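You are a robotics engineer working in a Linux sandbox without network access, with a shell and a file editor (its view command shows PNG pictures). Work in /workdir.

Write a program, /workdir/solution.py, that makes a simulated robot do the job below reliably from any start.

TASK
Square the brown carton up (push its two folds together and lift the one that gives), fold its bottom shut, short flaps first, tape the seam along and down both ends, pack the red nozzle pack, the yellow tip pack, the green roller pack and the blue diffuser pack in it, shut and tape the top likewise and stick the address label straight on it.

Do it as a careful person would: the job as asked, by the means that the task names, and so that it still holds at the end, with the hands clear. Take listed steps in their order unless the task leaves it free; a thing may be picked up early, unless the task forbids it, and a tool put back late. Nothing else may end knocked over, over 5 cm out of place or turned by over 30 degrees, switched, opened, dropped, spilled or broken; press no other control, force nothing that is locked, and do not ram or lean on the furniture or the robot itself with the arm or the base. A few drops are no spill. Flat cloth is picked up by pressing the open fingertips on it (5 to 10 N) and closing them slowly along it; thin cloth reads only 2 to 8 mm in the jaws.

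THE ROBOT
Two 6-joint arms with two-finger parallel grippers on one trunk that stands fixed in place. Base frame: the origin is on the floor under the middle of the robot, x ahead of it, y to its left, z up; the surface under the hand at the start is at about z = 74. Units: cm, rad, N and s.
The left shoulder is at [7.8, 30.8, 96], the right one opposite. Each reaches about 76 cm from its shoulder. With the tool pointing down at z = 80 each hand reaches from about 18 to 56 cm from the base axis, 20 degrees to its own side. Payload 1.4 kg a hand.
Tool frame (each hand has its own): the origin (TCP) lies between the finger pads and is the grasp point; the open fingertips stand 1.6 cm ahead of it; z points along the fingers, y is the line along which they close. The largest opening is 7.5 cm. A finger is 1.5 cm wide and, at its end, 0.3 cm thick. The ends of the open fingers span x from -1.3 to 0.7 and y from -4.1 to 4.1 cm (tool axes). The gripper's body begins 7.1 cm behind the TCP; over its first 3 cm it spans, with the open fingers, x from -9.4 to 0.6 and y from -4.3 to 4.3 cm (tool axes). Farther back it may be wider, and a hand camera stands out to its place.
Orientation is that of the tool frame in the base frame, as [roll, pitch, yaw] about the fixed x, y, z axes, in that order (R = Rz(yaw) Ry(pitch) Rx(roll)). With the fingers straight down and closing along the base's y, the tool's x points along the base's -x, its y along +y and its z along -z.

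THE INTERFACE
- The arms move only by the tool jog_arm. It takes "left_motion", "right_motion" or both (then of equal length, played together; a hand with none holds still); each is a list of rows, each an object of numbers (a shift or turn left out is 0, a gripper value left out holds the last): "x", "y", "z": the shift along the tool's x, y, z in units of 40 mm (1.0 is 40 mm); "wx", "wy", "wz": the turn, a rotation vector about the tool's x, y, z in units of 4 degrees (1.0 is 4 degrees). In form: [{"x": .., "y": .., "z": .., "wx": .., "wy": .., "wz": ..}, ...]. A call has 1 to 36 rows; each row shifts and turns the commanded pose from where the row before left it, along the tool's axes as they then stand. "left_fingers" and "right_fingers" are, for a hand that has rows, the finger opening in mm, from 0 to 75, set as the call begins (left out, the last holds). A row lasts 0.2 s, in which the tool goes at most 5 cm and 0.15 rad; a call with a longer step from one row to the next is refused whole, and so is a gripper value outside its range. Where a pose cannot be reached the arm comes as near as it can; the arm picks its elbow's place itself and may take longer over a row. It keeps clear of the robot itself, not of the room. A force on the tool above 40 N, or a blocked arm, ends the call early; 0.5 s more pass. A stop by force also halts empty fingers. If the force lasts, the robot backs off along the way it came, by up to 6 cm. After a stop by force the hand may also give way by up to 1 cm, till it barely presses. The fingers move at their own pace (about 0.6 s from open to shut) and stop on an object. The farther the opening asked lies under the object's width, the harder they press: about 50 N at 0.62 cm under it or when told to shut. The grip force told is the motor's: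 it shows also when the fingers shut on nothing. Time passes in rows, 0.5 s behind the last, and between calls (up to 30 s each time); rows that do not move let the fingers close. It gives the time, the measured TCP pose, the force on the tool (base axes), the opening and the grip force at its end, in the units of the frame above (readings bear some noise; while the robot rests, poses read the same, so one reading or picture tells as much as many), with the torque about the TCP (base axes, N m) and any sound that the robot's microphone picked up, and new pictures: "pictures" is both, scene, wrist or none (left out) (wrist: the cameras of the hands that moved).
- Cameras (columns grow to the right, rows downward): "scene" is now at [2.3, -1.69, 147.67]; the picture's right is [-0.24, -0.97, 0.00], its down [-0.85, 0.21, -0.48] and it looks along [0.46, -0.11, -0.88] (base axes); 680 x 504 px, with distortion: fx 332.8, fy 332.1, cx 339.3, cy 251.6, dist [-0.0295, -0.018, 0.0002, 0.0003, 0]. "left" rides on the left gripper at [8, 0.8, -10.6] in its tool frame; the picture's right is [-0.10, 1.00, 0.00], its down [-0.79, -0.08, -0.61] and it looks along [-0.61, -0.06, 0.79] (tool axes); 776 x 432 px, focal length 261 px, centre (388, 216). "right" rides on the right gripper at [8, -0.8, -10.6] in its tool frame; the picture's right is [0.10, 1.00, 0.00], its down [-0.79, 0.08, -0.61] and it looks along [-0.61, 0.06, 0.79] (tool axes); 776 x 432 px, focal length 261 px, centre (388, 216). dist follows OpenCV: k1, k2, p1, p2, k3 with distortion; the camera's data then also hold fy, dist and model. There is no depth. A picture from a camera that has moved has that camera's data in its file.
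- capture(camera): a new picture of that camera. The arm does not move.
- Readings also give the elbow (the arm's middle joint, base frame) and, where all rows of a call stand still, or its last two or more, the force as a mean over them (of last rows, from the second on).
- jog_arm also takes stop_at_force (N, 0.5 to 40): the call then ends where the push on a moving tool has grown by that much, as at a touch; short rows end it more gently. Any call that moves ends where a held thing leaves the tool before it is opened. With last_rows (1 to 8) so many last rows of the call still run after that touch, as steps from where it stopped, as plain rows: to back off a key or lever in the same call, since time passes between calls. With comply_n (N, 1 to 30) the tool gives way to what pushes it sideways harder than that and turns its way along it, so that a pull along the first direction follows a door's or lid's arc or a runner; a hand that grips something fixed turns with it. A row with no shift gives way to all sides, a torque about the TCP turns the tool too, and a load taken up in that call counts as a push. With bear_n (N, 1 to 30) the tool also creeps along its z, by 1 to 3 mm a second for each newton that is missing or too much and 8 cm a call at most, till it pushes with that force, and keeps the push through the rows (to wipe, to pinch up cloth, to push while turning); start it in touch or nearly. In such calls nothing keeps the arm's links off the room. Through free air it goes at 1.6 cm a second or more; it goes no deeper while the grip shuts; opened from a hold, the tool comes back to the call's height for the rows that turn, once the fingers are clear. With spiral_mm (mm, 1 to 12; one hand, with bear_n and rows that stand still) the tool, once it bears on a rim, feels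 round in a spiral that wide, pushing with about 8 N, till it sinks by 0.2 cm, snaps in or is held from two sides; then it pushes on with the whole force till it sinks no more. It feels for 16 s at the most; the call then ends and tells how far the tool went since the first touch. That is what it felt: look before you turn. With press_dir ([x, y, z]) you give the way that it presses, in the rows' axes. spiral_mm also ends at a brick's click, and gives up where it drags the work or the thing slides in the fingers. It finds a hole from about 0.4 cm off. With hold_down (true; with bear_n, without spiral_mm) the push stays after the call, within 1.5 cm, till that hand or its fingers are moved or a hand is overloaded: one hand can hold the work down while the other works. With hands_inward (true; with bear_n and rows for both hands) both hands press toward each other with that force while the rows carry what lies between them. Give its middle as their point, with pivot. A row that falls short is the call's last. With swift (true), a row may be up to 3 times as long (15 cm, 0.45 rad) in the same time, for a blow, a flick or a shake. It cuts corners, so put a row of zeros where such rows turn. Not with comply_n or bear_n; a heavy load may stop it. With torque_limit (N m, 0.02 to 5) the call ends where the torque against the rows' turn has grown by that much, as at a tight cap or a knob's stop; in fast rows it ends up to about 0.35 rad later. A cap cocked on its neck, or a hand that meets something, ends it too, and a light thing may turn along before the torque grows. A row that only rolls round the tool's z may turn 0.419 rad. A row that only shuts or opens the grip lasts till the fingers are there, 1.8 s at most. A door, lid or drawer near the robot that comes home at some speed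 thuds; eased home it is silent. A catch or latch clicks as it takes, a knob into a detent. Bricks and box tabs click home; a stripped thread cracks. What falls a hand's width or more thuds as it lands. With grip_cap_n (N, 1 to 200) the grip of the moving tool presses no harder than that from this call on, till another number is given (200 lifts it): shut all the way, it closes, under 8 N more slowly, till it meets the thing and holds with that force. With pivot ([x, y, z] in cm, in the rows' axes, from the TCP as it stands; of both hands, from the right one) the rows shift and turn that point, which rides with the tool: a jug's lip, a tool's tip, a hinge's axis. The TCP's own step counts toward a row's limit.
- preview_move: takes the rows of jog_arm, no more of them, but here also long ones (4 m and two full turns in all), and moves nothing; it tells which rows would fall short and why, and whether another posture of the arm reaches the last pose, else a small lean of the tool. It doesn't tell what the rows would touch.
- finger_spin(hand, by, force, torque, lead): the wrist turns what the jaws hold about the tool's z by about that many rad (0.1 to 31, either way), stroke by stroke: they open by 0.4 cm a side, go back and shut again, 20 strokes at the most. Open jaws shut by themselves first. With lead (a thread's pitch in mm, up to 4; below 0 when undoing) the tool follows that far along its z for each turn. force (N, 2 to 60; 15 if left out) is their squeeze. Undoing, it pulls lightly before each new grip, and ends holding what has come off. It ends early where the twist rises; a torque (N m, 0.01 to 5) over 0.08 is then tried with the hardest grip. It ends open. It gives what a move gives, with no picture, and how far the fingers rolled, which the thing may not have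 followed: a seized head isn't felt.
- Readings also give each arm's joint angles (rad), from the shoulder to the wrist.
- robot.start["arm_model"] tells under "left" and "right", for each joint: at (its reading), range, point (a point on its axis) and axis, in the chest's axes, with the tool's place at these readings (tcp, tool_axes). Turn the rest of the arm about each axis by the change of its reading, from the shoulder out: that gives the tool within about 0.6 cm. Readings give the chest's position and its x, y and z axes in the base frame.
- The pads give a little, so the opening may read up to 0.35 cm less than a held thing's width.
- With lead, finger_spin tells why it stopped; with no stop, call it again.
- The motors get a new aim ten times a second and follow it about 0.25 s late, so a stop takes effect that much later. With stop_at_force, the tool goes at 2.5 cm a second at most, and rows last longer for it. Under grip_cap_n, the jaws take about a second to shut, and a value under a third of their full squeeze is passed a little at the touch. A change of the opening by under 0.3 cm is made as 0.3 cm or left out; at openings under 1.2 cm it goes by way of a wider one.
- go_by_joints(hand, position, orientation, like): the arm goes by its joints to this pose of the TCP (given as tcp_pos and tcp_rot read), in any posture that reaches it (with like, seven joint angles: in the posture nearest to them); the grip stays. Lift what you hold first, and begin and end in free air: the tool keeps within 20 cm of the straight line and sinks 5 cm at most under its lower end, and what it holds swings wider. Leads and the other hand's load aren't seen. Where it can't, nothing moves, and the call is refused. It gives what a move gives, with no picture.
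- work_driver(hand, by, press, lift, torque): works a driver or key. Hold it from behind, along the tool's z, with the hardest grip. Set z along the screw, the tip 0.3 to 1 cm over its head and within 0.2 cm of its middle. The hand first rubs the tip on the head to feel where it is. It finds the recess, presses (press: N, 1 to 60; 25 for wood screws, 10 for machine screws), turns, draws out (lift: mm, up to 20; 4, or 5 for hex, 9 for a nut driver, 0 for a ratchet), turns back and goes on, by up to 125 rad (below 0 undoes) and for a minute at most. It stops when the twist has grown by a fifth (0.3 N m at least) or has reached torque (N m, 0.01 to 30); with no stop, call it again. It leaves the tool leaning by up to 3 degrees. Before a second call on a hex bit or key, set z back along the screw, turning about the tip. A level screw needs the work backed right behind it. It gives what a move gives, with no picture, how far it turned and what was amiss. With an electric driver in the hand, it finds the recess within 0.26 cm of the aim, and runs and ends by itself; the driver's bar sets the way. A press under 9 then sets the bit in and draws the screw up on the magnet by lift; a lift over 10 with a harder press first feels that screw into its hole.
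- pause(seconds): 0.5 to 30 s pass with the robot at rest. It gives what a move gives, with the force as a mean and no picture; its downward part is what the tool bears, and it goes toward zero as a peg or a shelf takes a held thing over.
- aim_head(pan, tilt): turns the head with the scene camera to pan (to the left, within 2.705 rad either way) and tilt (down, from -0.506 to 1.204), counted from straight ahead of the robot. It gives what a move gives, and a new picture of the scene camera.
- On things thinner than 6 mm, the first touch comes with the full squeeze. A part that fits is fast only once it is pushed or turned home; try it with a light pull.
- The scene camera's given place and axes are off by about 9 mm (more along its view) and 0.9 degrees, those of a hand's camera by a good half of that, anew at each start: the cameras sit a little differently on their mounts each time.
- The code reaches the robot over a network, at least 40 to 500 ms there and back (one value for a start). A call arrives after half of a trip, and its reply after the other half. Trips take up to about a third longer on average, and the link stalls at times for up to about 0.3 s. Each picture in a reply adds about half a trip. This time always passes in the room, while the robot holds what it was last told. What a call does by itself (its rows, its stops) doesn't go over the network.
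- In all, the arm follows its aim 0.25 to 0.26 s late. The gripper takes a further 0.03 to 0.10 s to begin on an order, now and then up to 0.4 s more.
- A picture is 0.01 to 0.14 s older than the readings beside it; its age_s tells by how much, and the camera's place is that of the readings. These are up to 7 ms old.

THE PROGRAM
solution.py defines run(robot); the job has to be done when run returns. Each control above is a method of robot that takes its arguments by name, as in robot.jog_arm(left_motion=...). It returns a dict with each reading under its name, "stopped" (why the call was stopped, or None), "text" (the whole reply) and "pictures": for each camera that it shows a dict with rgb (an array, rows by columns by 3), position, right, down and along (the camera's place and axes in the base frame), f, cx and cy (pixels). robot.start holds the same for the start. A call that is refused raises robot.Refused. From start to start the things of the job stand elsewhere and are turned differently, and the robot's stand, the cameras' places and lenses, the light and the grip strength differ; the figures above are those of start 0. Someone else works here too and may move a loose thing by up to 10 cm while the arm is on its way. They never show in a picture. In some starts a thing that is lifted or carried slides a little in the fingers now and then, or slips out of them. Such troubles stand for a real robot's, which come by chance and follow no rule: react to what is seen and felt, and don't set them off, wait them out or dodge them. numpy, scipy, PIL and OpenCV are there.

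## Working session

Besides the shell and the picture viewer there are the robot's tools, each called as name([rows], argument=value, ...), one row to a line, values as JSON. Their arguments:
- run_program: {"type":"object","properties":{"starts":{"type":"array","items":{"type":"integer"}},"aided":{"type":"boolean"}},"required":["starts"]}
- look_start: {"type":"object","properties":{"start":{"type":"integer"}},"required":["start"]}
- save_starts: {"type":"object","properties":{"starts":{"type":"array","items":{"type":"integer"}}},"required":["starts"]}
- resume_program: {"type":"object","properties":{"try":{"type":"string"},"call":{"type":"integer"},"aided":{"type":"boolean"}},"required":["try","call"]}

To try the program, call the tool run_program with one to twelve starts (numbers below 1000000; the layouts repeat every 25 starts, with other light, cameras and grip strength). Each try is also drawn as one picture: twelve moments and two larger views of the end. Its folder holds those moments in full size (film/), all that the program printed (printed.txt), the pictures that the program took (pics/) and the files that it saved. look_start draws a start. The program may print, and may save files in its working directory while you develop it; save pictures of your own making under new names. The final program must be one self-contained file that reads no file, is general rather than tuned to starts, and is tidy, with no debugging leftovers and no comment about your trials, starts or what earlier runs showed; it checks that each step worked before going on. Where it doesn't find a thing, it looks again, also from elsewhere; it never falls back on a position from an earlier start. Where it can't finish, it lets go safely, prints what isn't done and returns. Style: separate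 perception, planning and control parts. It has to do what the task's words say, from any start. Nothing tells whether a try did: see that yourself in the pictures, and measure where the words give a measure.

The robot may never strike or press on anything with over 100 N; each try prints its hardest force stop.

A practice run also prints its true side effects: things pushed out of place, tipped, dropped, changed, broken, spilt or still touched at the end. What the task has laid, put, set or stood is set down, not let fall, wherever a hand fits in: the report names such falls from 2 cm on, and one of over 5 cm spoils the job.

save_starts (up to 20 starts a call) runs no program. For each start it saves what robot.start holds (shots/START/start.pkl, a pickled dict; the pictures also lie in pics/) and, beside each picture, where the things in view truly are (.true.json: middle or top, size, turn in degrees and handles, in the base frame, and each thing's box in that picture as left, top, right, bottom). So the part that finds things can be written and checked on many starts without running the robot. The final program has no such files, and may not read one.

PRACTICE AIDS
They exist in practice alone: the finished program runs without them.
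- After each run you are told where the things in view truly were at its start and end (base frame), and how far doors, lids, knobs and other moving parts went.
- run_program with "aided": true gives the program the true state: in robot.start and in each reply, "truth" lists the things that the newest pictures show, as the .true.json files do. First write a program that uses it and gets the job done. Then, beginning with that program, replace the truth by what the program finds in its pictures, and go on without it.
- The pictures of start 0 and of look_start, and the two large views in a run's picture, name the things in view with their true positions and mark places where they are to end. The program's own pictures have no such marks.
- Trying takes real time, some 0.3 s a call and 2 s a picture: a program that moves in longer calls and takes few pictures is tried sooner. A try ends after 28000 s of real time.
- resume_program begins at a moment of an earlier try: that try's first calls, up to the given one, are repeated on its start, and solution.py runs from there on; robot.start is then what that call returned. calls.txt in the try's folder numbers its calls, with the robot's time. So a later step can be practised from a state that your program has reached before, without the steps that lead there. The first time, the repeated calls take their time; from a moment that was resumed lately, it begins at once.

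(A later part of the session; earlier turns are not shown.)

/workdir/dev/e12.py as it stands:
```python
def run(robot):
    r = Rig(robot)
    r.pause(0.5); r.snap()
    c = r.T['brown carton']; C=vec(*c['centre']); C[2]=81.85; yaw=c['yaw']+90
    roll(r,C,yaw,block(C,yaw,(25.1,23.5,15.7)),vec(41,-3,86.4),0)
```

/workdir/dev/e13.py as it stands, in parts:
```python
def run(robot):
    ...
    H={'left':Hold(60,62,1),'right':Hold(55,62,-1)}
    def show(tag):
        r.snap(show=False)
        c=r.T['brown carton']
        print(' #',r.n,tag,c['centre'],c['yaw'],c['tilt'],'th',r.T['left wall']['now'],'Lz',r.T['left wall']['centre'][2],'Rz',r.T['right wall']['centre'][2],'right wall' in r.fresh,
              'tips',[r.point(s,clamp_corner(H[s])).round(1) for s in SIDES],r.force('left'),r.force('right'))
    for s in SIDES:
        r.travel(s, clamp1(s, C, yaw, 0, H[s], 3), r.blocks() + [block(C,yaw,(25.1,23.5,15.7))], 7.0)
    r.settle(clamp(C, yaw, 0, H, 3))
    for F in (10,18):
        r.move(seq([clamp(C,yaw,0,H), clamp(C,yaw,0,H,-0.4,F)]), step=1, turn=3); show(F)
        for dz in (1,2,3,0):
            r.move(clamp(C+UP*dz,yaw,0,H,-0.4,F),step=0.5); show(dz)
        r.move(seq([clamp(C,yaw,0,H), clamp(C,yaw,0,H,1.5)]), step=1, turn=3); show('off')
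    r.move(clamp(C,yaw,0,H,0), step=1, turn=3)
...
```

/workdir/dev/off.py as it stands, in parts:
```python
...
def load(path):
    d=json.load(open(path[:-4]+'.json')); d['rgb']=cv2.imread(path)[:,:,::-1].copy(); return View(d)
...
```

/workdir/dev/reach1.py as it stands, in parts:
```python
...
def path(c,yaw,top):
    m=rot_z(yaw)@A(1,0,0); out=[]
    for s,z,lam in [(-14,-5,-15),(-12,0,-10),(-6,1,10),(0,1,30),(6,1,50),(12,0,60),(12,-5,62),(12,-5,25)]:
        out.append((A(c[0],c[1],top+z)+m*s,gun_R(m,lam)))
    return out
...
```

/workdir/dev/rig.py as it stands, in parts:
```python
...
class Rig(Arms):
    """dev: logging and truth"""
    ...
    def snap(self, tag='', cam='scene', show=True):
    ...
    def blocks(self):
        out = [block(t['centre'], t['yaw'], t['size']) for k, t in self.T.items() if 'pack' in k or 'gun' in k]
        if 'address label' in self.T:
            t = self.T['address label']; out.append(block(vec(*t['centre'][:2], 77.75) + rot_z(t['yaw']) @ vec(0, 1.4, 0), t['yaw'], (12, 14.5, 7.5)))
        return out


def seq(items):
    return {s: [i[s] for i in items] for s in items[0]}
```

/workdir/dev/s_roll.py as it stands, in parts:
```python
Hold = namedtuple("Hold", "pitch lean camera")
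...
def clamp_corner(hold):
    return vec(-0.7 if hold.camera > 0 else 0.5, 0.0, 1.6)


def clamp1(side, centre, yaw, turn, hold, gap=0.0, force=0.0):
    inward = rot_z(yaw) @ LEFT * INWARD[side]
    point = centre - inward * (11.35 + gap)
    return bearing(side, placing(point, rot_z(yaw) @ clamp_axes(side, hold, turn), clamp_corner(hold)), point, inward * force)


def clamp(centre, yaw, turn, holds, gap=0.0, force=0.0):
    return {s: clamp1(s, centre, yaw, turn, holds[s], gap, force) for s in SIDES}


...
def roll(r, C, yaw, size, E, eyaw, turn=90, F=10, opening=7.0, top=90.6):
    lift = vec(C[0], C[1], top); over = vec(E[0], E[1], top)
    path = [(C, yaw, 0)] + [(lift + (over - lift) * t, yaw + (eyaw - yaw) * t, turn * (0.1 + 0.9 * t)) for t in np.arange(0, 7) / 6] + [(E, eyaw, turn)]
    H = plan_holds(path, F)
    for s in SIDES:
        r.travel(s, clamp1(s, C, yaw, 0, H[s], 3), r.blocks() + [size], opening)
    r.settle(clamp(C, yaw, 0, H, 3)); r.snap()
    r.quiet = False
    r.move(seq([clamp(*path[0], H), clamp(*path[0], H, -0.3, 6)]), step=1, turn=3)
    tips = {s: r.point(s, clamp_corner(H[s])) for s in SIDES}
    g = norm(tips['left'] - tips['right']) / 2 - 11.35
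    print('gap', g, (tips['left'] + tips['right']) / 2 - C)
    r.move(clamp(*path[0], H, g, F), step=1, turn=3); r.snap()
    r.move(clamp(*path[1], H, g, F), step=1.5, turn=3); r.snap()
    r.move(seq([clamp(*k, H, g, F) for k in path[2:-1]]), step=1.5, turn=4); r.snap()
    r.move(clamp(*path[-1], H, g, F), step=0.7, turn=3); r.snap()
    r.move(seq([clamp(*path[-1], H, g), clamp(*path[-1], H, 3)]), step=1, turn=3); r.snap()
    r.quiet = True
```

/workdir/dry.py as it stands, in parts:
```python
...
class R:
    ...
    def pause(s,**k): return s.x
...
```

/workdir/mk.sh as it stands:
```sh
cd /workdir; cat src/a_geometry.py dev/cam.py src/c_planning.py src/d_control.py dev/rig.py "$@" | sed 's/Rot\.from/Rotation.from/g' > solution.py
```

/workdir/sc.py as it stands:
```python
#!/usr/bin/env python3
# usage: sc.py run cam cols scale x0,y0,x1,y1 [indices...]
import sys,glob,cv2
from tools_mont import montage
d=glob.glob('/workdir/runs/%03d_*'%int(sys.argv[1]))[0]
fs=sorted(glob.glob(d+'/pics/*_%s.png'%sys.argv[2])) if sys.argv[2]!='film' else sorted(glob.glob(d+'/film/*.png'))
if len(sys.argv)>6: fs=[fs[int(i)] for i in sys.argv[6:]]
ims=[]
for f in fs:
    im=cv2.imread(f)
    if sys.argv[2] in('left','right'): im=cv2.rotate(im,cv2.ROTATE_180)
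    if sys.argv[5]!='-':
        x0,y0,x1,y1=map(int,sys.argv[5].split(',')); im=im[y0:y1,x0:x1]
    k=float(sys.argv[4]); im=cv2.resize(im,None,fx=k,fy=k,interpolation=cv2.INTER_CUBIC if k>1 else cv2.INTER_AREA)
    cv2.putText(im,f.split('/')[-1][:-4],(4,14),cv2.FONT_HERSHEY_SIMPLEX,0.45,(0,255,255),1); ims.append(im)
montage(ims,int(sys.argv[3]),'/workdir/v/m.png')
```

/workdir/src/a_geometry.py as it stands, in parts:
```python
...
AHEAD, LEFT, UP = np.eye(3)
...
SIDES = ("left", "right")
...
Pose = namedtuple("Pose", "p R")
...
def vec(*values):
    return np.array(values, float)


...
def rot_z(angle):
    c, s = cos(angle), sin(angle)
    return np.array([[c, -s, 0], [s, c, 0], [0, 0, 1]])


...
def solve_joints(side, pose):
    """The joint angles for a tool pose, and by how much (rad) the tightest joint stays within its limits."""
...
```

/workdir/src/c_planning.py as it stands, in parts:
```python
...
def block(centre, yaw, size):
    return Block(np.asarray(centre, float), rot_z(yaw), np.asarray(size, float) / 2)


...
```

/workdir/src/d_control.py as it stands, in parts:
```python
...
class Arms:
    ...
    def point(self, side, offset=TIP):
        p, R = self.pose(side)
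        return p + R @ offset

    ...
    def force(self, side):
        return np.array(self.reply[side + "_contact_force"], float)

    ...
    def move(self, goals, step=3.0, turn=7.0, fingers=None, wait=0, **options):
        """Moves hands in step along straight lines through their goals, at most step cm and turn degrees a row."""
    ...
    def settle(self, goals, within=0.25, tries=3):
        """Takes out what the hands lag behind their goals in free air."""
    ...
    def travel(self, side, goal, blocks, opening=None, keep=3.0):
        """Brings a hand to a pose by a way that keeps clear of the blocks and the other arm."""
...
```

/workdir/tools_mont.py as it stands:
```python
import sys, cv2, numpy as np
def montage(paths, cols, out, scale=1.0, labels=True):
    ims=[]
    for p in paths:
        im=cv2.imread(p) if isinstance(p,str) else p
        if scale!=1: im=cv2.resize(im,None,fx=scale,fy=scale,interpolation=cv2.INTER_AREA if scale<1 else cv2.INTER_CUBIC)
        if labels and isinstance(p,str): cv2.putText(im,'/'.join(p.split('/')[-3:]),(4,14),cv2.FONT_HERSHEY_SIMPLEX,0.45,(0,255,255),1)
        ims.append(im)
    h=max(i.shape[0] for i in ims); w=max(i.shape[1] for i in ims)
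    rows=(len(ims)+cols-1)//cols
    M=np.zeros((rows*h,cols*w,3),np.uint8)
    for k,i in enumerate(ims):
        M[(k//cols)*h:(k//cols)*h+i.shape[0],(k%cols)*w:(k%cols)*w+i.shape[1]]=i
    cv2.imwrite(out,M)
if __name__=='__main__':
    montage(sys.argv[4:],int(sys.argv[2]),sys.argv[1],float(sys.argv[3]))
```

resume_program(try="027_start5", call=70, aided=true)

```text
start 5: the program ran to its end; ended at 190 s after 41 calls; force stops 0; side effects: pk carton right is still touched; pk carton left is still touched; pk carton left bottom is still touched; picture: runs/031_start5/film.png
truly, at the start (base frame, cm): brown carton middle [43.0, -13.4, 74.2], turned -96.0 degrees; red nozzle pack middle [39.0, 21.1, 75.5], turned -96.0 degrees; brown carton inside top [38.5, -13.0, 81.8], turned -96.0 degrees; yellow tip pack middle [34.0, 10.4, 75.4], turned -117.0 degrees; green roller pack middle [51.1, 8.7, 75.6], turned 92.0 degrees; blue diffuser pack middle [47.7, 25.8, 75.5], turned -115.0 degrees; address label middle [67.2, 13.6, 81.5], turned -99.0 degrees; brown carton left bottom flap middle [34.9, -9.1, 74.8], turned to 0.0 degrees (shut 90.0, open 0.0); brown carton front bottom flap middle [34.1, -12.5, 74.2], turned to 0.0 degrees (shut 90.0, open 0.0); brown carton left wall middle [43.3, -9.9, 74.8], turned to 2.0 degrees (shut 90.0, open 0.0); brown carton back bottom flap middle [32.7, -27.5, 75.1], turned to 0.0 degrees (shut 90.0, open 0.0); brown carton back wall middle [41.5, -28.3, 75.1], turned to 178.0 degrees (shut 90.0, open 0.0); brown carton left top flap middle [51.8, -10.7, 74.8], turned to 0.0 degrees (shut 90.0, open 0.0); brown carton front top flap middle [51.8, -14.3, 74.2], turned to 0.0 degrees (shut 90.0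, open 0.0); brown carton back top flap middle [50.4, -29.2, 75.1], turned to 0.0 degrees (shut 90.0, open 0.0); red tape gun middle [56.8, -42.5, 76.9], turned 15.0 degrees
truly, at the end (base frame, cm): brown carton middle [46.3, 1.7, 74.2], turned -105.0 degrees; red nozzle pack middle [46.7, 44.9, 75.5], turned 2.0 degrees; yellow tip pack middle [56.4, 34.1, 75.4], turned -1.0 degrees; green roller pack middle [36.5, 44.6, 75.6], turned -177.0 degrees; blue diffuser pack middle [55.5, 44.7, 75.5], turned -175.0 degrees; address label middle [67.2, 13.6, 81.5], turned -99.0 degrees; brown carton left wall middle [49.4, 13.0, 81.8], turned to 94.1 degrees (shut 90.0, open 0.0); brown carton right wall middle [43.5, -8.6, 81.9], turned to 94.1 degrees (shut 90.0, open 0.0); brown carton right bottom flap middle [35.3, -6.3, 81.8], turned to -0.0 degrees (shut 90.0, open 0.0); brown carton left bottom flap middle [41.2, 15.2, 81.8], turned to 0.6 degrees (shut 90.0, open 0.0); brown carton left top flap middle [57.6, 10.7, 81.8], turned to -0.0 degrees (shut 90.0, open 0.0); brown carton right top flap middle [51.7, -10.8, 81.8], turned to -0.0 degrees (shut 90.0, open 0.0); brown carton back wall middle [46.6, 2.7, 89.5], turned to 85.9 degrees (shut 90.0, open 0.0); brown carton back bottom flap middle [38.0, 5.1, 89.5], turned to 0.0 degrees (shut 90.0, open 0.0); brown carton front bottom flap middle [37.7, 4.0, 74.2], turned to 0.2 degrees (shut 90.0, open 0.0); brown carton back top flap middle [55.1, 0.4, 89.5], turned to 0.0 degrees (shut 90.0, open 0.0)
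truly, parts that move: brown carton left bottom flap turns from 90 (shut) to 0 (open) degrees: 0 at the start, 0 to 0.6 on the way, 0.6 at the end; brown carton front bottom flap turns from 90 (shut) to 0 (open) degrees: 0 at the start, 0 to 0.2 on the way, 0.2 at the end; brown carton left wall turns from 90 (shut) to 0 (open) degrees: 2 at the start, 2 to 94.1 on the way, 94.1 at the end; brown carton back bottom flap turns from 90 (shut) to 0 (open) degrees: 0 at the start, 0 to 0 on the way, 0 at the end; brown carton back wall turns from 90 (shut) to 0 (open) degrees: 178 at the start, 85.9 to 178 on the way, 85.9 at the end; brown carton left top flap turns from 90 (shut) to 0 (open) degrees: 0 at the start, 0 to 0 on the way, -0 at the end; brown carton front top flap turns from 90 (shut) to 0 (open) degrees: 0 at the start, 0 to 0 on the way, 0 at the end; brown carton back top flap turns from 90 (shut) to 0 (open) degrees: 0 at the start, 0 to 0 on the way, 0 at the end
[47.4, 11.7, 82.2]), array([42.6, -9.5, 82.2])] [1.1 8.6 0.3] [ -2.2 -10.6   1.3]
 # 18 off [45.1, 1.1, 74.2] -103.0 0 th 87.5 Lz 81.9 Rz 81.9 True tips [array([48.2, 13.8, 81.9]), array([ 42.4, -11.4,  82. ])] [-1.5 -2.3 -2.5] [-0.9  1.1 -3.5]
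 # 20 18 [44.9, 1.0, 74.2] -103.0 0 th 92.6 Lz 81.9 Rz 81.9 True tips [array([47.4, 11.4, 82.5]), array([42.4, -9.5, 82.2])] [ 5.2 15.  -0.7] [ -5.  -17.8  -1.5]
 # 22 1 [44.8, 1.1, 74.7] -103.0 1 th 92.1 Lz 82.3 Rz 82.5 True tips [array([47.4, 11.5, 83. ]), array([42.4, -9.4, 82.8])] [ 4.2 15.2 -2.8] [ -3.7 -16.6  -1.7]
 # 24 2 [44.8, 1.1, 75.7] -103.0 1 th 91.5 Lz 83.2 Rz 83.6 True tips [array([47.5, 11.5, 83.9]), array([42.5, -9.4, 83.9])] [ 4.2 14.9 -1.6] [ -3.7 -16.7  -1.1]
 # 26 3 [44.9, 1.2, 76.8] -103.0 1 th 91.0 Lz 84.2 Rz 84.7 True tips [array([47.5, 11.5, 84.9]), array([42.6, -9.4, 85. ])] [ 5.1 14.1 -3.4] [ -3.5 -15.8  -1.5]
 # 28 0 [45.0, 1.2, 74.4] -103.0 1 th 91.2 Lz 81.8 Rz 82.3 True tips [array([47.6, 11.6, 82.4]), array([42.5, -9.3, 82.6])] [ 2.1 14.   2.7] [ -4.1 -15.9   2. ]
 # 30 off [45.1, 1.2, 74.2] -103.0 0 th 87.4 Lz 81.9 Rz 81.9 True tips [array([48.2, 13.9, 81.8]), array([ 42.3, -11.5,  81.9])] [-2.8 -1.5  1. ] [-0.9  0.4  0.6]
 # 33 in [45.7, 1.5, 74.2] -104.0 0 th 92.2 Lz 81.9 Rz 81.9 True tips [array([48.6, 12.2, 82. ]), array([43.2, -9.3, 82.1])] [0.7 3.3 0. ] [-1.3 -3.1  1.5]
time_s: 184.3
left_tcp_pos: [48.8, 13.89, 82.13]
left_tcp_rot: [1.836, 0.435, 0.361]
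left_contact_force: [0.7, 3.3, 0.0]
left_mean force: [1.31, 3.35, 0.64]
left_wrist_torque: [0.07, 0.0, -0.16]
left_finger_gap: 6.99
left_grasp_force: 0.1
left_joint angles: [0.052, 0.723, 0.0, 2.25, -0.71, 0.382, -1.778]
left_elbow: [25.39, 29.02, 115.78]
right_tcp_pos: [42.6, -10.83, 82.31]
right_tcp_rot: [1.878, -0.527, 2.334]
right_contact_force: [-1.3, -3.1, 1.5]
right_mean force: [-1.47, -3.45, 2.48]
right_
 # 35 1 [45.6, 1.6, 74.3] -104.0 1 th 92.6 Lz 82.0 Rz 82.0 True tips [array([48.6, 12.2, 82.3]), array([43.3, -9.2, 82.3])] [ 1.2  4.2 -2.3] [-0.9 -4.  -1.7]
 # 37 2 [45.7, 1.6, 75.2] -104.0 1 th 93.4 Lz 83.0 Rz 82.9 True tips [array([48.8, 12.3, 83.3]), array([43.3, -9. , 83.2])] [ 0.4  4.8 -1.9] [ 0.  -4.5 -1.4]
 # 39 3 [45.8, 1.7, 76.2] -104.0 1 th 94.1 Lz 84.1 Rz 83.7 True tips [array([49. , 12.3, 84.4]), array([43.5, -9. , 84.1])] [ 1.   5.4 -1.1] [-0.4 -5.7 -2.8]
 # 41 0 [46.3, 1.7, 74.2] -105.0 0 th 94.1 Lz 81.8 Rz 81.9 True tips [array([49.5, 12.4, 82.1]), array([43.6, -8.7, 82.1])] [0.7 6.4 1.5] [-2.2 -6.7  3.8]
```

```bash
cd /workdir && head -8 runs/031_start5/printed.txt
```

```text
  #2  ([45.3, 1.2, 74.2], -103.0, 0) th=87
!! unreachable #6 left 0 1 -0.0 [-0.04  0.72  2.15 -0.31  0.29 -2.06]
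 # 8 10 [45.1, 1.1, 74.2] -103.0 0 th 92.5 Lz 81.9 Rz 81.9 True tips [array([47.3, 11.7, 82.2]), array([42.6, -9.5, 82.1])] [ 1.2  7.8 -2.6] [ -3.8 -10.3   2.6]
 # 10 1 [44.9, 1.1, 74.8] -103.0 1 th 92.9 Lz 82.6 Rz 82.5 True tips [array([47.3, 11.7, 82.9]), array([42.5, -9.5, 82.8])] [ 5.2  7.7 -4.7] [-1.7 -9.  -2. ]
 # 12 2 [45.0, 1.1, 75.8] -103.0 1 th 92.7 Lz 83.5 Rz 83.5 True tips [array([47.4, 11.7, 83.9]), array([42.6, -9.6, 83.8])] [ 2.3  9.  -2.3] [-3.1 -8.9  0.2]
 # 14 3 [45.0, 1.1, 76.7] -103.0 1 th 92.5 Lz 84.4 Rz 84.4 True tips [array([47.4, 11.7, 84.7]), array([42.7, -9.5, 84.7])] [ 2.3  8.3 -1.4] [-1.9 -8.9 -1.7]
 # 16 0 [45.1, 1.1, 74.2] -103.0 0 th 92.4 Lz 81.9 Rz 81.9 True tips [array([47.4, 11.7, 82.2]), array([42.6, -9.5, 82.2])] [1.1 8.6 0.3] [ -2.2 -10.6   1.3]
 # 18 off [45.1, 1.1, 74.2] -103.0 0 th 87.5 Lz 81.9 Rz 81.9 True tips [array([48.2, 13.8, 81.9]), array([ 42.4, -11.4,  82. ])] [-1.5 -2.3 -2.5] [-0.9  1.1 -3.5]
```

```bash
cd /workdir && python3 - <<'EOF'
import re
s=open('dev/s_roll.py').read()
a=s.index('    r.quiet = False')
s=s[:a]+'''    def show(tag):
        r.snap(show=False)
        c=r.T['brown carton']
        print(' #',r.n,tag,c['centre'],c['yaw'],c['tilt'],'th',r.T['left wall']['now'],'Lz',r.T['left wall']['centre'],'Rz',r.T['right wall']['centre'],
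              'tips',*[r.point(s,clamp_corner(H[s])).round(1) for s in SIDES],r.force('left'),r.force('right'))
    g = -0.4
    r.move(seq([clamp(*path[0], H), clamp(*path[0], H, g, F)]), step=1, turn=3); show('sq')
    r.move(clamp(*path[1], H, g, F), step=0.8, turn=3); show('up')
    r.move(seq([clamp(*k, H, g, F) for k in path[2:5]]), step=0.8, turn=3); show('half')
    r.move(seq([clamp(*k, H, g, F) for k in path[5:-1]]), step=0.8, turn=3); show('turned')
    r.move(clamp(*path[-1], H, g, F), step=0.5, turn=3); show('down')
    r.move(seq([clamp(*path[-1], H, g), clamp(*path[-1], H, 3)]), step=0.7, turn=3); show('off'); r.snap()
'''
s=s.replace('F=10','F=16')
open('dev/s_roll.py','w').write(s)
EOF
./mk.sh dev/s_roll.py dev/e12.py && CARTON=45.3,1.2,-103 ./dry.py 5 27 2>&1 | grep -E '!!|Error|line|Hold' | head
```

```text
left (0.1525, Hold(pitch=75, lean=56, camera=1))
right (np.float64(0.04930717311761453), Hold(pitch=55, lean=62, camera=-1))
```

resume_program(try="027_start5", call=70, aided=true)

```text
start 5: the program ran to its end; ended at 181 s after 20 calls; force stops 0; side effects: none; picture: runs/032_start5/film.png
truly, at the start (base frame, cm): brown carton middle [43.0, -13.4, 74.2], turned -96.0 degrees; red nozzle pack middle [39.0, 21.1, 75.5], turned -96.0 degrees; brown carton inside top [38.5, -13.0, 81.8], turned -96.0 degrees; yellow tip pack middle [34.0, 10.4, 75.4], turned -117.0 degrees; green roller pack middle [51.1, 8.7, 75.6], turned 92.0 degrees; blue diffuser pack middle [47.7, 25.8, 75.5], turned -115.0 degrees; address label middle [67.2, 13.6, 81.5], turned -99.0 degrees; brown carton left bottom flap middle [34.9, -9.1, 74.8], turned to 0.0 degrees (shut 90.0, open 0.0); brown carton front bottom flap middle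 [34.1, -12.5, 74.2], turned to 0.0 degrees (shut 90.0, open 0.0); brown carton left wall middle [43.3, -9.9, 74.8], turned to 2.0 degrees (shut 90.0, open 0.0); brown carton back bottom flap middle [32.7, -27.5, 75.1], turned to 0.0 degrees (shut 90.0, open 0.0); brown carton back wall middle [41.5, -28.3, 75.1], turned to 178.0 degrees (shut 90.0, open 0.0); brown carton left top flap middle [51.8, -10.7, 74.8], turned to 0.0 degrees (shut 90.0, open 0.0); brown carton front top flap middle [51.8, -14.3, 74.2], turned to 0.0 degrees (shut 90.0, open 0.0); brown carton back top flap middle [50.4, -29.2, 75.1], turned to 0.0 degrees (shut 90.0, open 0.0); red tape gun middle [56.8, -42.5, 76.9], turned 15.0 degrees
truly, at the end (base frame, cm): brown carton middle [33.3, 4.4, 74.2], turned -84.0 degrees; red nozzle pack middle [46.7, 44.9, 75.5], turned 2.0 degrees; yellow tip pack middle [56.4, 33.8, 75.4], turned 4.0 degrees; green roller pack middle [36.5, 44.6, 75.6], turned -177.0 degrees; blue diffuser pack middle [55.5, 44.7, 75.5], turned -175.0 degrees; address label middle [67.2, 13.6, 81.5], turned -99.0 degrees; brown carton left top flap middle [40.9, 12.6, 80.9], turned to 0.9 degrees (shut 90.0, open 0.0); brown carton left wall middle [32.5, 11.7, 80.9], turned to 59.0 degrees (shut 90.0, open 0.0); brown carton right top flap middle [43.4, -9.6, 80.6], turned to -1.2 degrees (shut 90.0, open 0.0); brown carton right wall middle [35.0, -10.5, 80.7], turned to 59.0 degrees (shut 90.0, open 0.0); brown carton front top flap middle [42.1, 5.4, 74.2], turned to 1.0 degrees (shut 90.0, open 0.0); brown carton back top flap middle [43.0, -2.2, 87.3], turned to 1.6 degrees (shut 90.0, open 0.0); brown carton back wall middle [34.2, -3.2, 87.4], turned to 121.0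 degrees (shut 90.0, open 0.0); brown carton right bottom flap middle [26.6, -11.4, 80.7], turned to -0.0 degrees (shut 90.0, open 0.0); brown carton left bottom flap middle [24.1, 10.7, 80.9], turned to 1.3 degrees (shut 90.0, open 0.0); brown carton back bottom flap middle [25.3, -4.2, 87.4], turned to 0.0 degrees (shut 90.0, open 0.0)
truly, parts that move: brown carton left bottom flap turns from 90 (shut) to 0 (open) degrees: 0 at the start, 0 to 1.4 on the way, 1.3 at the end; brown carton front bottom flap turns from 90 (shut) to 0 (open) degrees: 0 at the start, 0 to 0.1 on the way, 0.1 at the end; brown carton left wall turns from 90 (shut) to 0 (open) degrees: 2 at the start, 2 to 134.7 on the way, 59 at the end; brown carton back bottom flap turns from 90 (shut) to 0 (open) degrees: 0 at the start, 0 to 0 on the way, 0 at the end; brown carton back wall turns from 90 (shut) to 0 (open) degrees: 178 at the start, 45.3 to 178 on the way, 121 at the end; brown carton left top flap turns from 90 (shut) to 0 (open) degrees: 0 at the start, 0 to 2.9 on the way, 0.9 at the end; brown carton front top flap turns from 90 (shut) to 0 (open) degrees: 0 at the start, 0 to 4.2 on the way, 1 at the end; brown carton back top flap turns from 90 (shut) to 0 (open) degrees: 0 at the start, 0 to 1.6 on the way, 1.6 at the end
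  #2  ([45.3, 1.2, 74.2], -103.0, 0) th=87
left (0.1525, Hold(pitch=75, lean=56, camera=1))
right (np.float64(0.04930717311761453), Hold(pitch=55, lean=62, camera=-1))
  #7  ([45.3, 1.2, 74.2], -103.0, 0) th=87
 # 9 sq [45.0, 1.1, 74.2] -103.0 0 th 92.5 Lz [47.7, 12.3, 81.9] Rz [42.5, -9.5, 81.9] tips [47.2 11.5 82.2] [42.3 -9.4 82.2] [ 3.9 14.3 -4. ] [ -4.1 -15.    1. ]
 # 11 up [40.7, -1.4, 79.8] -114.0 31 th 134.7 Lz [45.4, 9.0, 92.8] Rz [37.4, -8.6, 81.6] tips [45.1  8.8 92.3] [40.4 -7.4 90.8] [ 3.   4.1 -0.1] [-2.9 -4.1 -0.9]
 # 13 half [37.9, -3.0, 80.6] -101.0 36 th 129.2 Lz [39.7, 6.3, 94.6] Rz [36.2, -11.6, 81.8] tips [41.1  5.5 93.4] [40.5 -9.4 92.3] [-1.8  1.4 -0.6] [ 0.9 -1.4  0.1]
 # 15 turned [36.3, -3.5, 79.9] -91.0 30 th 111.0 Lz [36.8, 4.9, 93.0] Rz [36.4, -14.5, 81.9] tips [40.5  4.6 93.4] [ 41.5 -11.9  93.6] [-3.9  4.  -0.5] [-4.3 -3.4  5. ]
 # 17 down [35.1, -5.2, 79.6] -83.0 27 th 106.4 Lz [34.8, 3.4, 92.1] Rz [37.2, -16.4, 82.1] tips [40.5  4.8 89.4] [ 42.8 -12.1  93.1] [0.9 5.4 2. ] [-7.2 -5.3 17.1]
 # 19 off [33.3, 4.4, 74.2] -84.0 0 th 58.2 Lz [32.5, 11.6, 80.8] Rz [35.0, -10.6, 80.7] tips [40.7 11.5 86.6] [ 41.  -17.5  86.6] [-3.  -1.4  0.5] [-2.1  1.   1. ]
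  #20  ([33.3, 4.4, 74.2], -84.0, 0) bT=2 lB=1 th=59 rT=-1
```

```bash
cd /workdir && ./sc.py 32 scene 2 1.4 130,40,600,380 2 3 && ls runs/032_start5/pics runs/032_start5/film; tail -22 runs/032_start5/calls.txt | cut -c1-150
```

```text
runs/032_start5/film:
00_140s.png
01_145s.png
02_153s.png
03_161s.png
04_164s.png
05_167s.png
06_171s.png
07_174s.png
08_177s.png
09_180s.png
10_181s.png
11_181s.png

runs/032_start5/pics:
096_scene.json
096_scene.png
102_scene.json
102_scene.png
104_scene.json
104_scene.png
106_scene.json
106_scene.png
108_scene.json
108_scene.png
110_scene.json
110_scene.png
112_scene.json
112_scene.png
114_scene.json
114_scene.png
115_scene.json
115_scene.png
69 140.0 s jog_arm
70 143.6 s jog_arm
71 144.7 s pause
72 144.7 s capture
73 153.5 s jog_arm
74 156.6 s jog_arm
75 160.0 s jog_arm
76 160.8 s jog_arm
77 160.9 s capture
78 163.9 s jog_arm
79 164.0 s capture
80 167.0 s jog_arm
81 167.1 s capture
82 170.7 s jog_arm
83 170.8 s capture
84 174.4 s jog_arm
85 174.5 s capture
86 176.9 s jog_arm
87 176.9 s capture
88 180.4 s jog_arm
89 180.4 s capture
90 180.6 s capture
```

View /workdir/v/m.png

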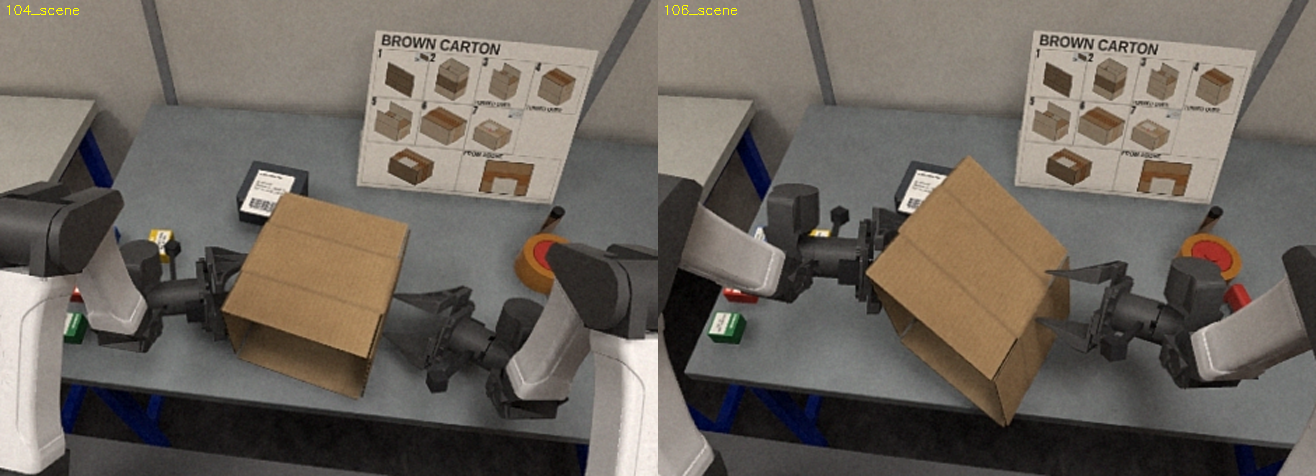

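```bash
cd /workdir && cat > dev/e13.py <<'EOF'
def run(robot):
    r = Rig(robot)
    r.pause(0.5); r.snap()
    c = r.T['brown carton']; C=vec(*c['centre']); C[2]=81.85; yaw=c['yaw']+90
    H={'left':Hold(75,56,1),'right':Hold(55,62,-1)}
    def show(tag):
        c=r.T['brown carton']; Q=rot_z(-yaw)
        print(r.n,tag,c['yaw'],c['tilt'],'th',r.T['left wall']['now'],*[(Q@(vec(*r.T[s+' wall']['centre'])-C)).round(1) for s in SIDES],
              'tips',*[(Q@(r.point(s,clamp_corner(H[s]))-C)).round(1) for s in SIDES],*[(Q@r.force(s)).round(0) for s in SIDES])
    for s in SIDES:
        r.travel(s, clamp1(s, C, yaw, 0, H[s], 3), r.blocks() + [block(C,yaw,(25.1,23.5,15.7))], 7.0)
    r.settle(clamp(C, yaw, 0, H, 3))
    F=16
    r.move(seq([clamp(C,yaw,0,H), clamp(C,yaw,0,H,-0.4,F)]), step=1, turn=3); show(F)
    for dz in range(1,10):
        r.move(clamp(C+UP*dz,yaw,dz,H,-0.4,F),step=0.8); show(dz)
        if abs(r.T['left wall']['now']-90)>20: break
EOF
./mk.sh dev/s_roll.py dev/e13.py && CARTON=45.3,1.2,-103 ./dry.py 5 27 2>&1 | grep -E '!!|Error|line' | head
```

```text
(no output)
```

resume_program(try="027_start5", call=70, aided=true)

```text
start 5: the program ran to its end; ended at 170 s after 14 calls; force stops 0; side effects: pk carton right is still touched; pk carton left is still touched; pk carton left bottom is still touched; picture: runs/033_start5/film.png
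truly, at the start (base frame, cm): brown carton middle [43.0, -13.4, 74.2], turned -96.0 degrees; red nozzle pack middle [39.0, 21.1, 75.5], turned -96.0 degrees; brown carton inside top [38.5, -13.0, 81.8], turned -96.0 degrees; yellow tip pack middle [34.0, 10.4, 75.4], turned -117.0 degrees; green roller pack middle [51.1, 8.7, 75.6], turned 92.0 degrees; blue diffuser pack middle [47.7, 25.8, 75.5], turned -115.0 degrees; address label middle [67.2, 13.6, 81.5], turned -99.0 degrees; brown carton left bottom flap middle [34.9, -9.1, 74.8], turned to 0.0 degrees (shut 90.0, open 0.0); brown carton front bottom flap middle [34.1, -12.5, 74.2], turned to 0.0 degrees (shut 90.0, open 0.0); brown carton left wall middle [43.3, -9.9, 74.8], turned to 2.0 degrees (shut 90.0, open 0.0); brown carton back bottom flap middle [32.7, -27.5, 75.1], turned to 0.0 degrees (shut 90.0, open 0.0); brown carton back wall middle [41.5, -28.3, 75.1], turned to 178.0 degrees (shut 90.0, open 0.0); brown carton left top flap middle [51.8, -10.7, 74.8], turned to 0.0 degrees (shut 90.0, open 0.0); brown carton front top flap middle [51.8, -14.3, 74.2], turned to 0.0 degrees (shut 90.0, open 0.0); brown carton back top flap middle [50.4, -29.2, 75.1], turned to 0.0 degrees (shut 90.0, open 0.0); red tape gun middle [56.8, -42.5, 76.9], turned 15.0 degrees
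truly, at the end (base frame, cm): brown carton middle [42.6, 0.2, 78.6], turned -113.0 degrees; red nozzle pack middle [46.7, 44.9, 75.5], turned 2.0 degrees; brown carton inside top [37.3, -0.9, 85.6], turned -113.0 degrees; yellow tip pack middle [56.4, 33.8, 75.4], turned 4.0 degrees; green roller pack middle [36.5, 44.6, 75.6], turned -177.0 degrees; blue diffuser pack middle [55.5, 44.7, 75.5], turned -175.0 degrees; address label middle [67.2, 13.6, 81.5], turned -99.0 degrees; brown carton left wall middle [46.9, 10.4, 90.6], turned to 120.4 degrees (shut 90.0, open 0.0); brown carton right wall middle [38.9, -8.5, 81.8], turned to 120.4 degrees (shut 90.0, open 0.0); brown carton left bottom flap middle [39.0, 13.5, 90.7], turned to 2.4 degrees (shut 90.0, open 0.0); brown carton left top flap middle [54.7, 7.1, 90.7], turned to -0.0 degrees (shut 90.0, open 0.0); brown carton right top flap middle [46.8, -11.8, 81.8], turned to -0.0 degrees (shut 90.0, open 0.0); brown carton back wall middle [43.2, 1.7, 93.8], turned to 59.6 degrees (shut 90.0, open 0.0); brown carton right bottom flap middle [31.1, -5.2, 81.8], turned to -0.0 degrees (shut 90.0, open 0.0); brown carton back bottom flap middle [35.0, 5.1, 93.8], turned to -0.1 degrees (shut 90.0, open 0.0); brown carton back top flap middle [51.4, -1.8, 93.8], turned to 0.0 degrees (shut 90.0, open 0.0)
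truly, parts that move: brown carton left bottom flap turns from 90 (shut) to 0 (open) degrees: 0 at the start, 0 to 2.4 on the way, 2.4 at the end; brown carton front bottom flap turns from 90 (shut) to 0 (open) degrees: 0 at the start, 0 to 0.1 on the way, 0.1 at the end; brown carton left wall turns from 90 (shut) to 0 (open) degrees: 2 at the start, 2 to 120.4 on the way, 120.4 at the end; brown carton back bottom flap turns from 90 (shut) to 0 (open) degrees: 0 at the start, -0.1 to 0 on the way, -0.1 at the end; brown carton back wall turns from 90 (shut) to 0 (open) degrees: 178 at the start, 59.6 to 178 on the way, 59.6 at the end; brown carton left top flap turns from 90 (shut) to 0 (open) degrees: 0 at the start, 0 to 0 on the way, -0 at the end; brown carton front top flap turns from 90 (shut) to 0 (open) degrees: 0 at the start, 0 to 0 on the way, 0 at the end; brown carton back top flap turns from 90 (shut) to 0 (open) degrees: 0 at the start, 0 to 0 on the way, 0 at the end
  #2  ([45.3, 1.2, 74.2], -103.0, 0) th=87
7 16 -103.0 0 th 92.4 [-0.3 11.4  0.1] [ -0.3 -11.    0.1] tips [-0.5 10.5  0.3] [ -0.5 -10.9   0.4] [-1. 17.  2.] [ -0. -15.  -2.]
8 1 -103.0 2 th 92.8 [-0.4 11.4  0.7] [ -0.4 -11.    0.7] tips [-0.6 10.5  1.1] [ -0.5 -10.9   1. ] [-0. 15. -2.] [  0. -14.  -5.]
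9 2 -103.0 3 th 93.2 [-0.3 11.3  1.7] [ -0.4 -11.    1.5] tips [-0.5 10.5  2.1] [ -0.5 -11.    1.9] [ 2. 15. -6.] [  1. -14.  -4.]
10 3 -103.0 4 th 93.2 [-0.3 11.4  2.7] [ -0.3 -11.    2.5] tips [-0.4 10.5  3.1] [ -0.4 -10.9   2.9] [ 2. 15. -4.] [  1. -15.  -3.]
11 4 -103.0 5 th 92.8 [-0.3 11.4  3.6] [ -0.4 -11.    3.6] tips [-0.4 10.5  4. ] [ -0.5 -11.    4. ] [ 1. 14. -3.] [  1. -13.  -3.]
12 5 -104.0 6 th 92.3 [-0.2 11.5  4.5] [ -0.4 -11.    4.7] tips [-0.4 10.6  4.9] [ -0.5 -10.9   5.1] [ 1. 15. -3.] [  1. -14.  -2.]
13 6 -104.0 10 th 99.7 [-0.3 11.2  5.5] [ -0.8 -11.1   2.9] tips [-0.5 10.4  5.8] [ -0.6 -10.9   6.2] [ 1.  9. -3.] [-1. -8. -4.]
14 7 -113.0 24 th 120.4 [-0.5  9.3  8.8] [ -4.1 -10.9  -0. ] tips [-0.6  8.7  8.9] [ -2.3 -10.    6.9] [2. 9. 3.] [-2. -8. -3.]
```

```bash
cd /workdir && cat > /tmp/a.py <<'EOF'
import pickle,numpy as np,sys
exec(open('/workdir/src/a_geometry.py').read())
np.set_printoptions(precision=2,suppress=True,linewidth=200)
log=pickle.load(open('/workdir/runs/033_start5/log.pkl','rb'))
for n,aim,x in log[-5:]:
    print(n,x['time_s'],x['stopped'])
    for s in SIDES:
        P=Pose(*aim[s]); q,m=solve_joints(s,P); qm=np.delete(np.array(x[s+'_joint angles']),2)
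        print('   ',s[0],'cmd',q,'m %.2f'%m,'meas',qm,'d',(q-qm).round(3),x[s+'_contact_force'],x[s+'_wrist_torque'])
print(log[-2][2]['text'])
EOF
python3 /tmp/a.py
```

```text
10 165.9 None
    l cmd [ 0.17  0.7   2.42 -1.12  0.24 -1.67] m 0.21 meas [ 0.08  0.71  2.42 -1.18  0.43 -1.65] d [ 0.09 -0.01 -0.    0.06 -0.19 -0.02] [5.8, 14.1, -4.0] [-0.1, -0.14, -0.05]
    r cmd [ 0.18  0.73  2.5  -1.3   0.72  1.87] m 0.19 meas [ 0.11  0.75  2.52 -1.27  0.76  1.86] d [ 0.07 -0.02 -0.02 -0.03 -0.04  0.01] [-2.6, -14.6, -2.6] [0.0, -0.01, -0.05]
11 166.9 None
    l cmd [ 0.17  0.65  2.42 -1.04  0.25 -1.68] m 0.21 meas [ 0.08  0.65  2.42 -1.09  0.43 -1.66] d [ 0.09 -0.01  0.    0.05 -0.19 -0.02] [4.1, 13.9, -2.8] [-0.05, -0.12, 0.05]
    r cmd [ 0.18  0.68  2.51 -1.24  0.72  1.87] m 0.19 meas [ 0.11  0.69  2.53 -1.22  0.75  1.87] d [ 0.06 -0.01 -0.03 -0.02 -0.04  0.  ] [-1.6, -13.3, -3.4] [-0.01, -0.01, 0.03]
12 167.8 None
    l cmd [ 0.17  0.59  2.42 -0.96  0.25 -1.68] m 0.21 meas [ 0.08  0.6   2.42 -1.02  0.44 -1.67] d [ 0.09 -0.01  0.    0.06 -0.19 -0.02] [4.5, 14.2, -2.8] [0.01, -0.09, 0.01]
    r cmd [ 0.17  0.62  2.51 -1.18  0.71  1.88] m 0.18 meas [ 0.11  0.64  2.53 -1.16  0.75  1.88] d [ 0.07 -0.01 -0.02 -0.02 -0.04  0.  ] [-2.5, -14.3, -1.5] [0.01, 0.03, 0.0]
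13 168.9 None
    l cmd [ 0.17  0.53  2.42 -0.88  0.25 -1.69] m 0.21 meas [ 0.09  0.55  2.42 -0.93  0.43 -1.68] d [ 0.08 -0.01  0.    0.04 -0.18 -0.01] [2.8, 9.0, -3.1] [-0.21, -0.03, 0.04]
    r cmd [ 0.17  0.57  2.51 -1.11  0.71  1.89] m 0.17 meas [ 0.11  0.58  2.54 -1.09  0.74  1.89] d [ 0.06 -0.01 -0.02 -0.03 -0.03  0.  ] [-3.1, -8.0, -3.7] [0.17, -0.07, -0.16]
14 169.9 None
    l cmd [ 0.17  0.48  2.41 -0.8   0.25 -1.69] m 0.22 meas [ 0.11  0.48  2.4  -0.9   0.38 -1.66] d [ 0.06  0.    0.01  0.1  -0.13 -0.03] [3.5, 8.2, 3.3] [-0.24, 0.15, 0.19]
    r cmd [ 0.17  0.52  2.52 -1.05  0.71  1.89] m 0.16 meas [ 0.14  0.53  2.54 -1.02  0.69  1.87] d [ 0.04 -0.02 -0.02 -0.03  0.01  0.02] [-3.4, -7.8, -2.7] [-0.23, 0.02, 0.24]
time_s: 168.9
left_tcp_pos: [47.3, 13.14, 87.77]
left_tcp_rot: [1.768, 0.316, 0.366]
left_contact_force: [2.8, 9.0, -3.1]
left_wrist_torque: [-0.21, -0.03, 0.04]
left_finger_gap: 6.99
left_grasp_force: 0.3
left_joint angles: [0.086, 0.546, 0.0, 2.416, -0.927, 0.429, -1.677]
left_elbow: [21.59, 28.7, 118.59]
right_tcp_pos: [41.7, -10.85, 88.19]
right_tcp_rot: [1.948, -0.628, 2.337]
right_contact_force: [-3.1, -8.0, -3.7]
right_wrist_torque: [0.17, -0.07, -0.16]
right_finger_gap: 6.96
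right_grasp_force: 0.2
right_joint angles: [0.11, 0.576, 0.0, 2.538, -1.086, 0.74, 1.885]
right_elbow: [22.3, -28.2, 118.08]
left joints allow a turn about the tool's z of: [0.349, -3.84]
right joints allow a turn about the tool's z of: [0.175, -4.014]
chest position: [-0.0, -0.02, 96.01]
chest axes: [[1.0, 0.0, 0.0], [0.0, 1.0, 0.0], [0.0, 0.0, 1.0]]
head pan, tilt: [0.127, 0.995]
```

```bash
cd /workdir && cat > dev/e13.py <<'EOF'
def run(robot):
    r = Rig(robot)
    r.pause(0.5); r.snap()
    H={'left':Hold(75,56,1),'right':Hold(55,62,-1)}
    def show(tag):
        c=r.T['brown carton']; Q=rot_z(-yaw)
        print(r.n,tag,c['yaw'],c['tilt'],'th',r.T['left wall']['now'],*[(Q@(vec(*r.T[s+' wall']['centre'])-C)).round(1) for s in SIDES],
              'tips',*[(Q@(r.point(s,clamp_corner(H[s]))-C)).round(1) for s in SIDES],*[(Q@r.force(s)).round(0) for s in SIDES])
    F=16
    for attempt in range(3):
        c = r.T['brown carton']; C=vec(*c['centre']); C[2]=81.85; yaw=c['yaw']+90
        if attempt==0:
            for s in SIDES:
                r.travel(s, clamp1(s, C, yaw, 0, H[s], 3), r.blocks() + [block(C,yaw,(25.1,23.5,15.7))], 7.0)
        r.move(clamp(C, yaw, 0, H, 3)); r.settle(clamp(C, yaw, 0, H, 3))
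        r.move(seq([clamp(C,yaw,0,H), clamp(C,yaw,0,H,-0.4,F)]), step=1, turn=3); show(F)
        for dz in (1,2,3,4,5,6,7,8,9):
            r.move(clamp(C+UP*dz,yaw,dz,H,-0.4,F),step=0.8)
            if dz>4: show(dz)
            if abs(r.T['left wall']['now']-92)>4: break
        else: break
        r.move(clamp(C+UP*2,yaw,0,H,-0.4,6),step=1.5); show('down')
        r.move(seq([clamp(C,yaw,0,H), clamp(C,yaw,0,H,3)]), step=1, turn=3); show('off')
    else: return
    E=vec(41,-3,86.4); lift=C+UP*9; over=vec(41,-3,90.6)
    path=[(lift + (over - lift) * t, yaw*(1-t), 90 * (0.1 + 0.9 * t)) for t in np.arange(1, 7) / 6] + [(E, 0, 90)]
    for k in path:
        r.move(clamp(*k,H,-0.4,F),step=0.7,turn=3); show(k[2])
    r.move(seq([clamp(*path[-1], H, -0.4), clamp(*path[-1], H, 3)]), step=0.7, turn=3); r.snap()
EOF
./mk.sh dev/s_roll.py dev/e13.py && CARTON=45.3,1.2,-103 ./dry.py 5 27 2>&1 | grep -E '!!|Error|line' | head
```

```text
(no output)
```

resume_program(try="027_start5", call=70, aided=true)

```text
start 5: the program crashed; ended at 175 s after 18 calls; force stops 0; side effects: none; picture: runs/034_start5/film.png
truly, at the start (base frame, cm): brown carton middle [43.0, -13.4, 74.2], turned -96.0 degrees; red nozzle pack middle [39.0, 21.1, 75.5], turned -96.0 degrees; brown carton inside top [38.5, -13.0, 81.8], turned -96.0 degrees; yellow tip pack middle [34.0, 10.4, 75.4], turned -117.0 degrees; green roller pack middle [51.1, 8.7, 75.6], turned 92.0 degrees; blue diffuser pack middle [47.7, 25.8, 75.5], turned -115.0 degrees; address label middle [67.2, 13.6, 81.5], turned -99.0 degrees; brown carton left bottom flap middle [34.9, -9.1, 74.8], turned to 0.0 degrees (shut 90.0, open 0.0); brown carton front bottom flap middle [34.1, -12.5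, 74.2], turned to 0.0 degrees (shut 90.0, open 0.0); brown carton left wall middle [43.3, -9.9, 74.8], turned to 2.0 degrees (shut 90.0, open 0.0); brown carton back bottom flap middle [32.7, -27.5, 75.1], turned to 0.0 degrees (shut 90.0, open 0.0); brown carton back wall middle [41.5, -28.3, 75.1], turned to 178.0 degrees (shut 90.0, open 0.0); brown carton left top flap middle [51.8, -10.7, 74.8], turned to 0.0 degrees (shut 90.0, open 0.0); brown carton front top flap middle [51.8, -14.3, 74.2], turned to 0.0 degrees (shut 90.0, open 0.0); brown carton back top flap middle [50.4, -29.2, 75.1], turned to 0.0 degrees (shut 90.0, open 0.0); red tape gun middle [56.8, -42.5, 76.9], turned 15.0 degrees
truly, at the end (base frame, cm): brown carton middle [44.0, 1.1, 74.2], turned -108.0 degrees; yellow tip pack middle [56.4, 33.8, 75.4], turned 4.0 degrees; green roller pack middle [36.5, 44.6, 75.6], turned -177.0 degrees; blue diffuser pack middle [55.5, 44.7, 75.5], turned -175.0 degrees; address label middle [67.2, 13.6, 81.5], turned -99.0 degrees; brown carton right wall middle [40.5, -9.8, 81.9], turned to 87.3 degrees (shut 90.0, open 0.0); brown carton left wall middle [47.4, 11.5, 81.9], turned to 87.3 degrees (shut 90.0, open 0.0); brown carton right top flap middle [48.5, -12.4, 81.8], turned to -0.0 degrees (shut 90.0, open 0.0); brown carton left bottom flap middle [39.3, 14.0, 81.9], turned to 1.4 degrees (shut 90.0, open 0.0); brown carton left top flap middle [55.5, 8.8, 81.9], turned to -0.0 degrees (shut 90.0, open 0.0); brown carton right bottom flap middle [32.4, -7.2, 81.8], turned to -0.0 degrees (shut 90.0, open 0.0); brown carton back wall middle [43.8, 0.5, 89.5], turned to 92.7 degrees (shut 90.0, open 0.0); brown carton back top flap middle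 [52.3, -2.3, 89.5], turned to 0.1 degrees (shut 90.0, open 0.0); brown carton back bottom flap middle [35.4, 3.2, 89.5], turned to 0.2 degrees (shut 90.0, open 0.0); brown carton front bottom flap middle [35.6, 3.9, 74.2], turned to 0.1 degrees (shut 90.0, open 0.0); label feeder middle [69.8, 13.2, 77.7], turned -99.0 degrees
truly, parts that move: brown carton left bottom flap turns from 90 (shut) to 0 (open) degrees: 0 at the start, 0 to 3.9 on the way, 1.4 at the end; brown carton front bottom flap turns from 90 (shut) to 0 (open) degrees: 0 at the start, 0 to 0.1 on the way, 0.1 at the end; brown carton left wall turns from 90 (shut) to 0 (open) degrees: 2 at the start, 2 to 118.2 on the way, 87.3 at the end; brown carton back bottom flap turns from 90 (shut) to 0 (open) degrees: 0 at the start, 0 to 0.2 on the way, 0.2 at the end; brown carton back wall turns from 90 (shut) to 0 (open) degrees: 178 at the start, 61.8 to 178 on the way, 92.7 at the end; brown carton left top flap turns from 90 (shut) to 0 (open) degrees: 0 at the start, 0 to 0 on the way, -0 at the end; brown carton front top flap turns from 90 (shut) to 0 (open) degrees: 0 at the start, 0 to 1.1 on the way, 1.1 at the end; brown carton back top flap turns from 90 (shut) to 0 (open) degrees: 0 at the start, 0 to 0.1 on the way, 0.1 at the end
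  #2  ([45.3, 1.2, 74.2], -103.0, 0) th=87
8 16 -103.0 0 th 92.5 [-0.3 11.3  0.1] [ -0.2 -11.    0.1] tips [-0.6 10.4  0.5] [ -0.4 -11.    0.4] [-1. 15. -1.] [ -3. -15.  -1.]
13 5 -104.0 6 th 92.3 [-0.1 11.5  4.2] [ -0.5 -10.9   4.7] tips [-0.4 10.6  4.8] [ -0.6 -10.9   5.1] [ 1. 15. -3.] [ -1. -14.  -1.]
14 6 -104.0 7 th 91.8 [-0.1 11.5  5.2] [ -0.3 -11.    5.7] tips [-0.4 10.6  5.8] [ -0.5 -10.9   6.1] [ 0. 14. -2.] [  2. -14.  -4.]
15 7 -112.0 22 th 118.2 [-0.3  9.4  8.2] [ -3.5 -11.2   0.1] tips [-0.6  8.7  8.6] [ -1.9 -10.3   7. ] [4. 9. 0.] [ -2. -10.  -3.]
16 down -109.0 4 th 102.0 [-0.4 11.4  1.5] [ -2.7 -10.8  -0. ] tips [-0.5 11.   1.7] [ -1.  -10.6   5.3] [-1.  8.  1.] [-3. -8.  5.]
17 off -108.0 0 th 87.3 [-0.3 10.5  0.1] [ -2.2 -11.8   0.1] tips [-0.2 14.4 -0.2] [  0.1 -14.5   0. ] [-1.  0. -0.] [ 2.  2. -2.]
!! unreachable #18 right 0 1 -0.11 [ 0.04  0.94  2.67 -1.65  0.8   1.85]
Traceback (most recent call last):
  File "solution.py", line 536, in run
    r.move(clamp(C, yaw, 0, H, 3)); r.settle(clamp(C, yaw, 0, H, 3))
    ~~~~~~^^^^^^^^^^^^^^^^^^^^^^^^
  File "solution.py", line 426, in move
    return super().move(goals, **k)
           ~~~~~~~~~~~~^^^^^^^^^^^^
  File "solution.py", line 363, in move
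    if not self.send({side: path[first:first + 36] for side, path in paths.items()}, fingers or {}, options):
           ~~~~~~~~~^^^^^^^^^^^^^^^^^^^^^^^^^^^^^^^^^^^^^^^^^^^^^^^^^^^^^^^^^^^^^^^^^^^^^^^^^^^^^^^^^^^^^^^^
  File "solution.py", line 411, in send
    ok = super().send(paths, fingers, options)
  File "solution.py", line 344, in send
    self.reply = self.robot.jog_arm(**call)
                 ~~~~~~~~~~~~~~~~~~^^^^^^^^
Refused: row 1 steps farther than a row can; nothing moved
```

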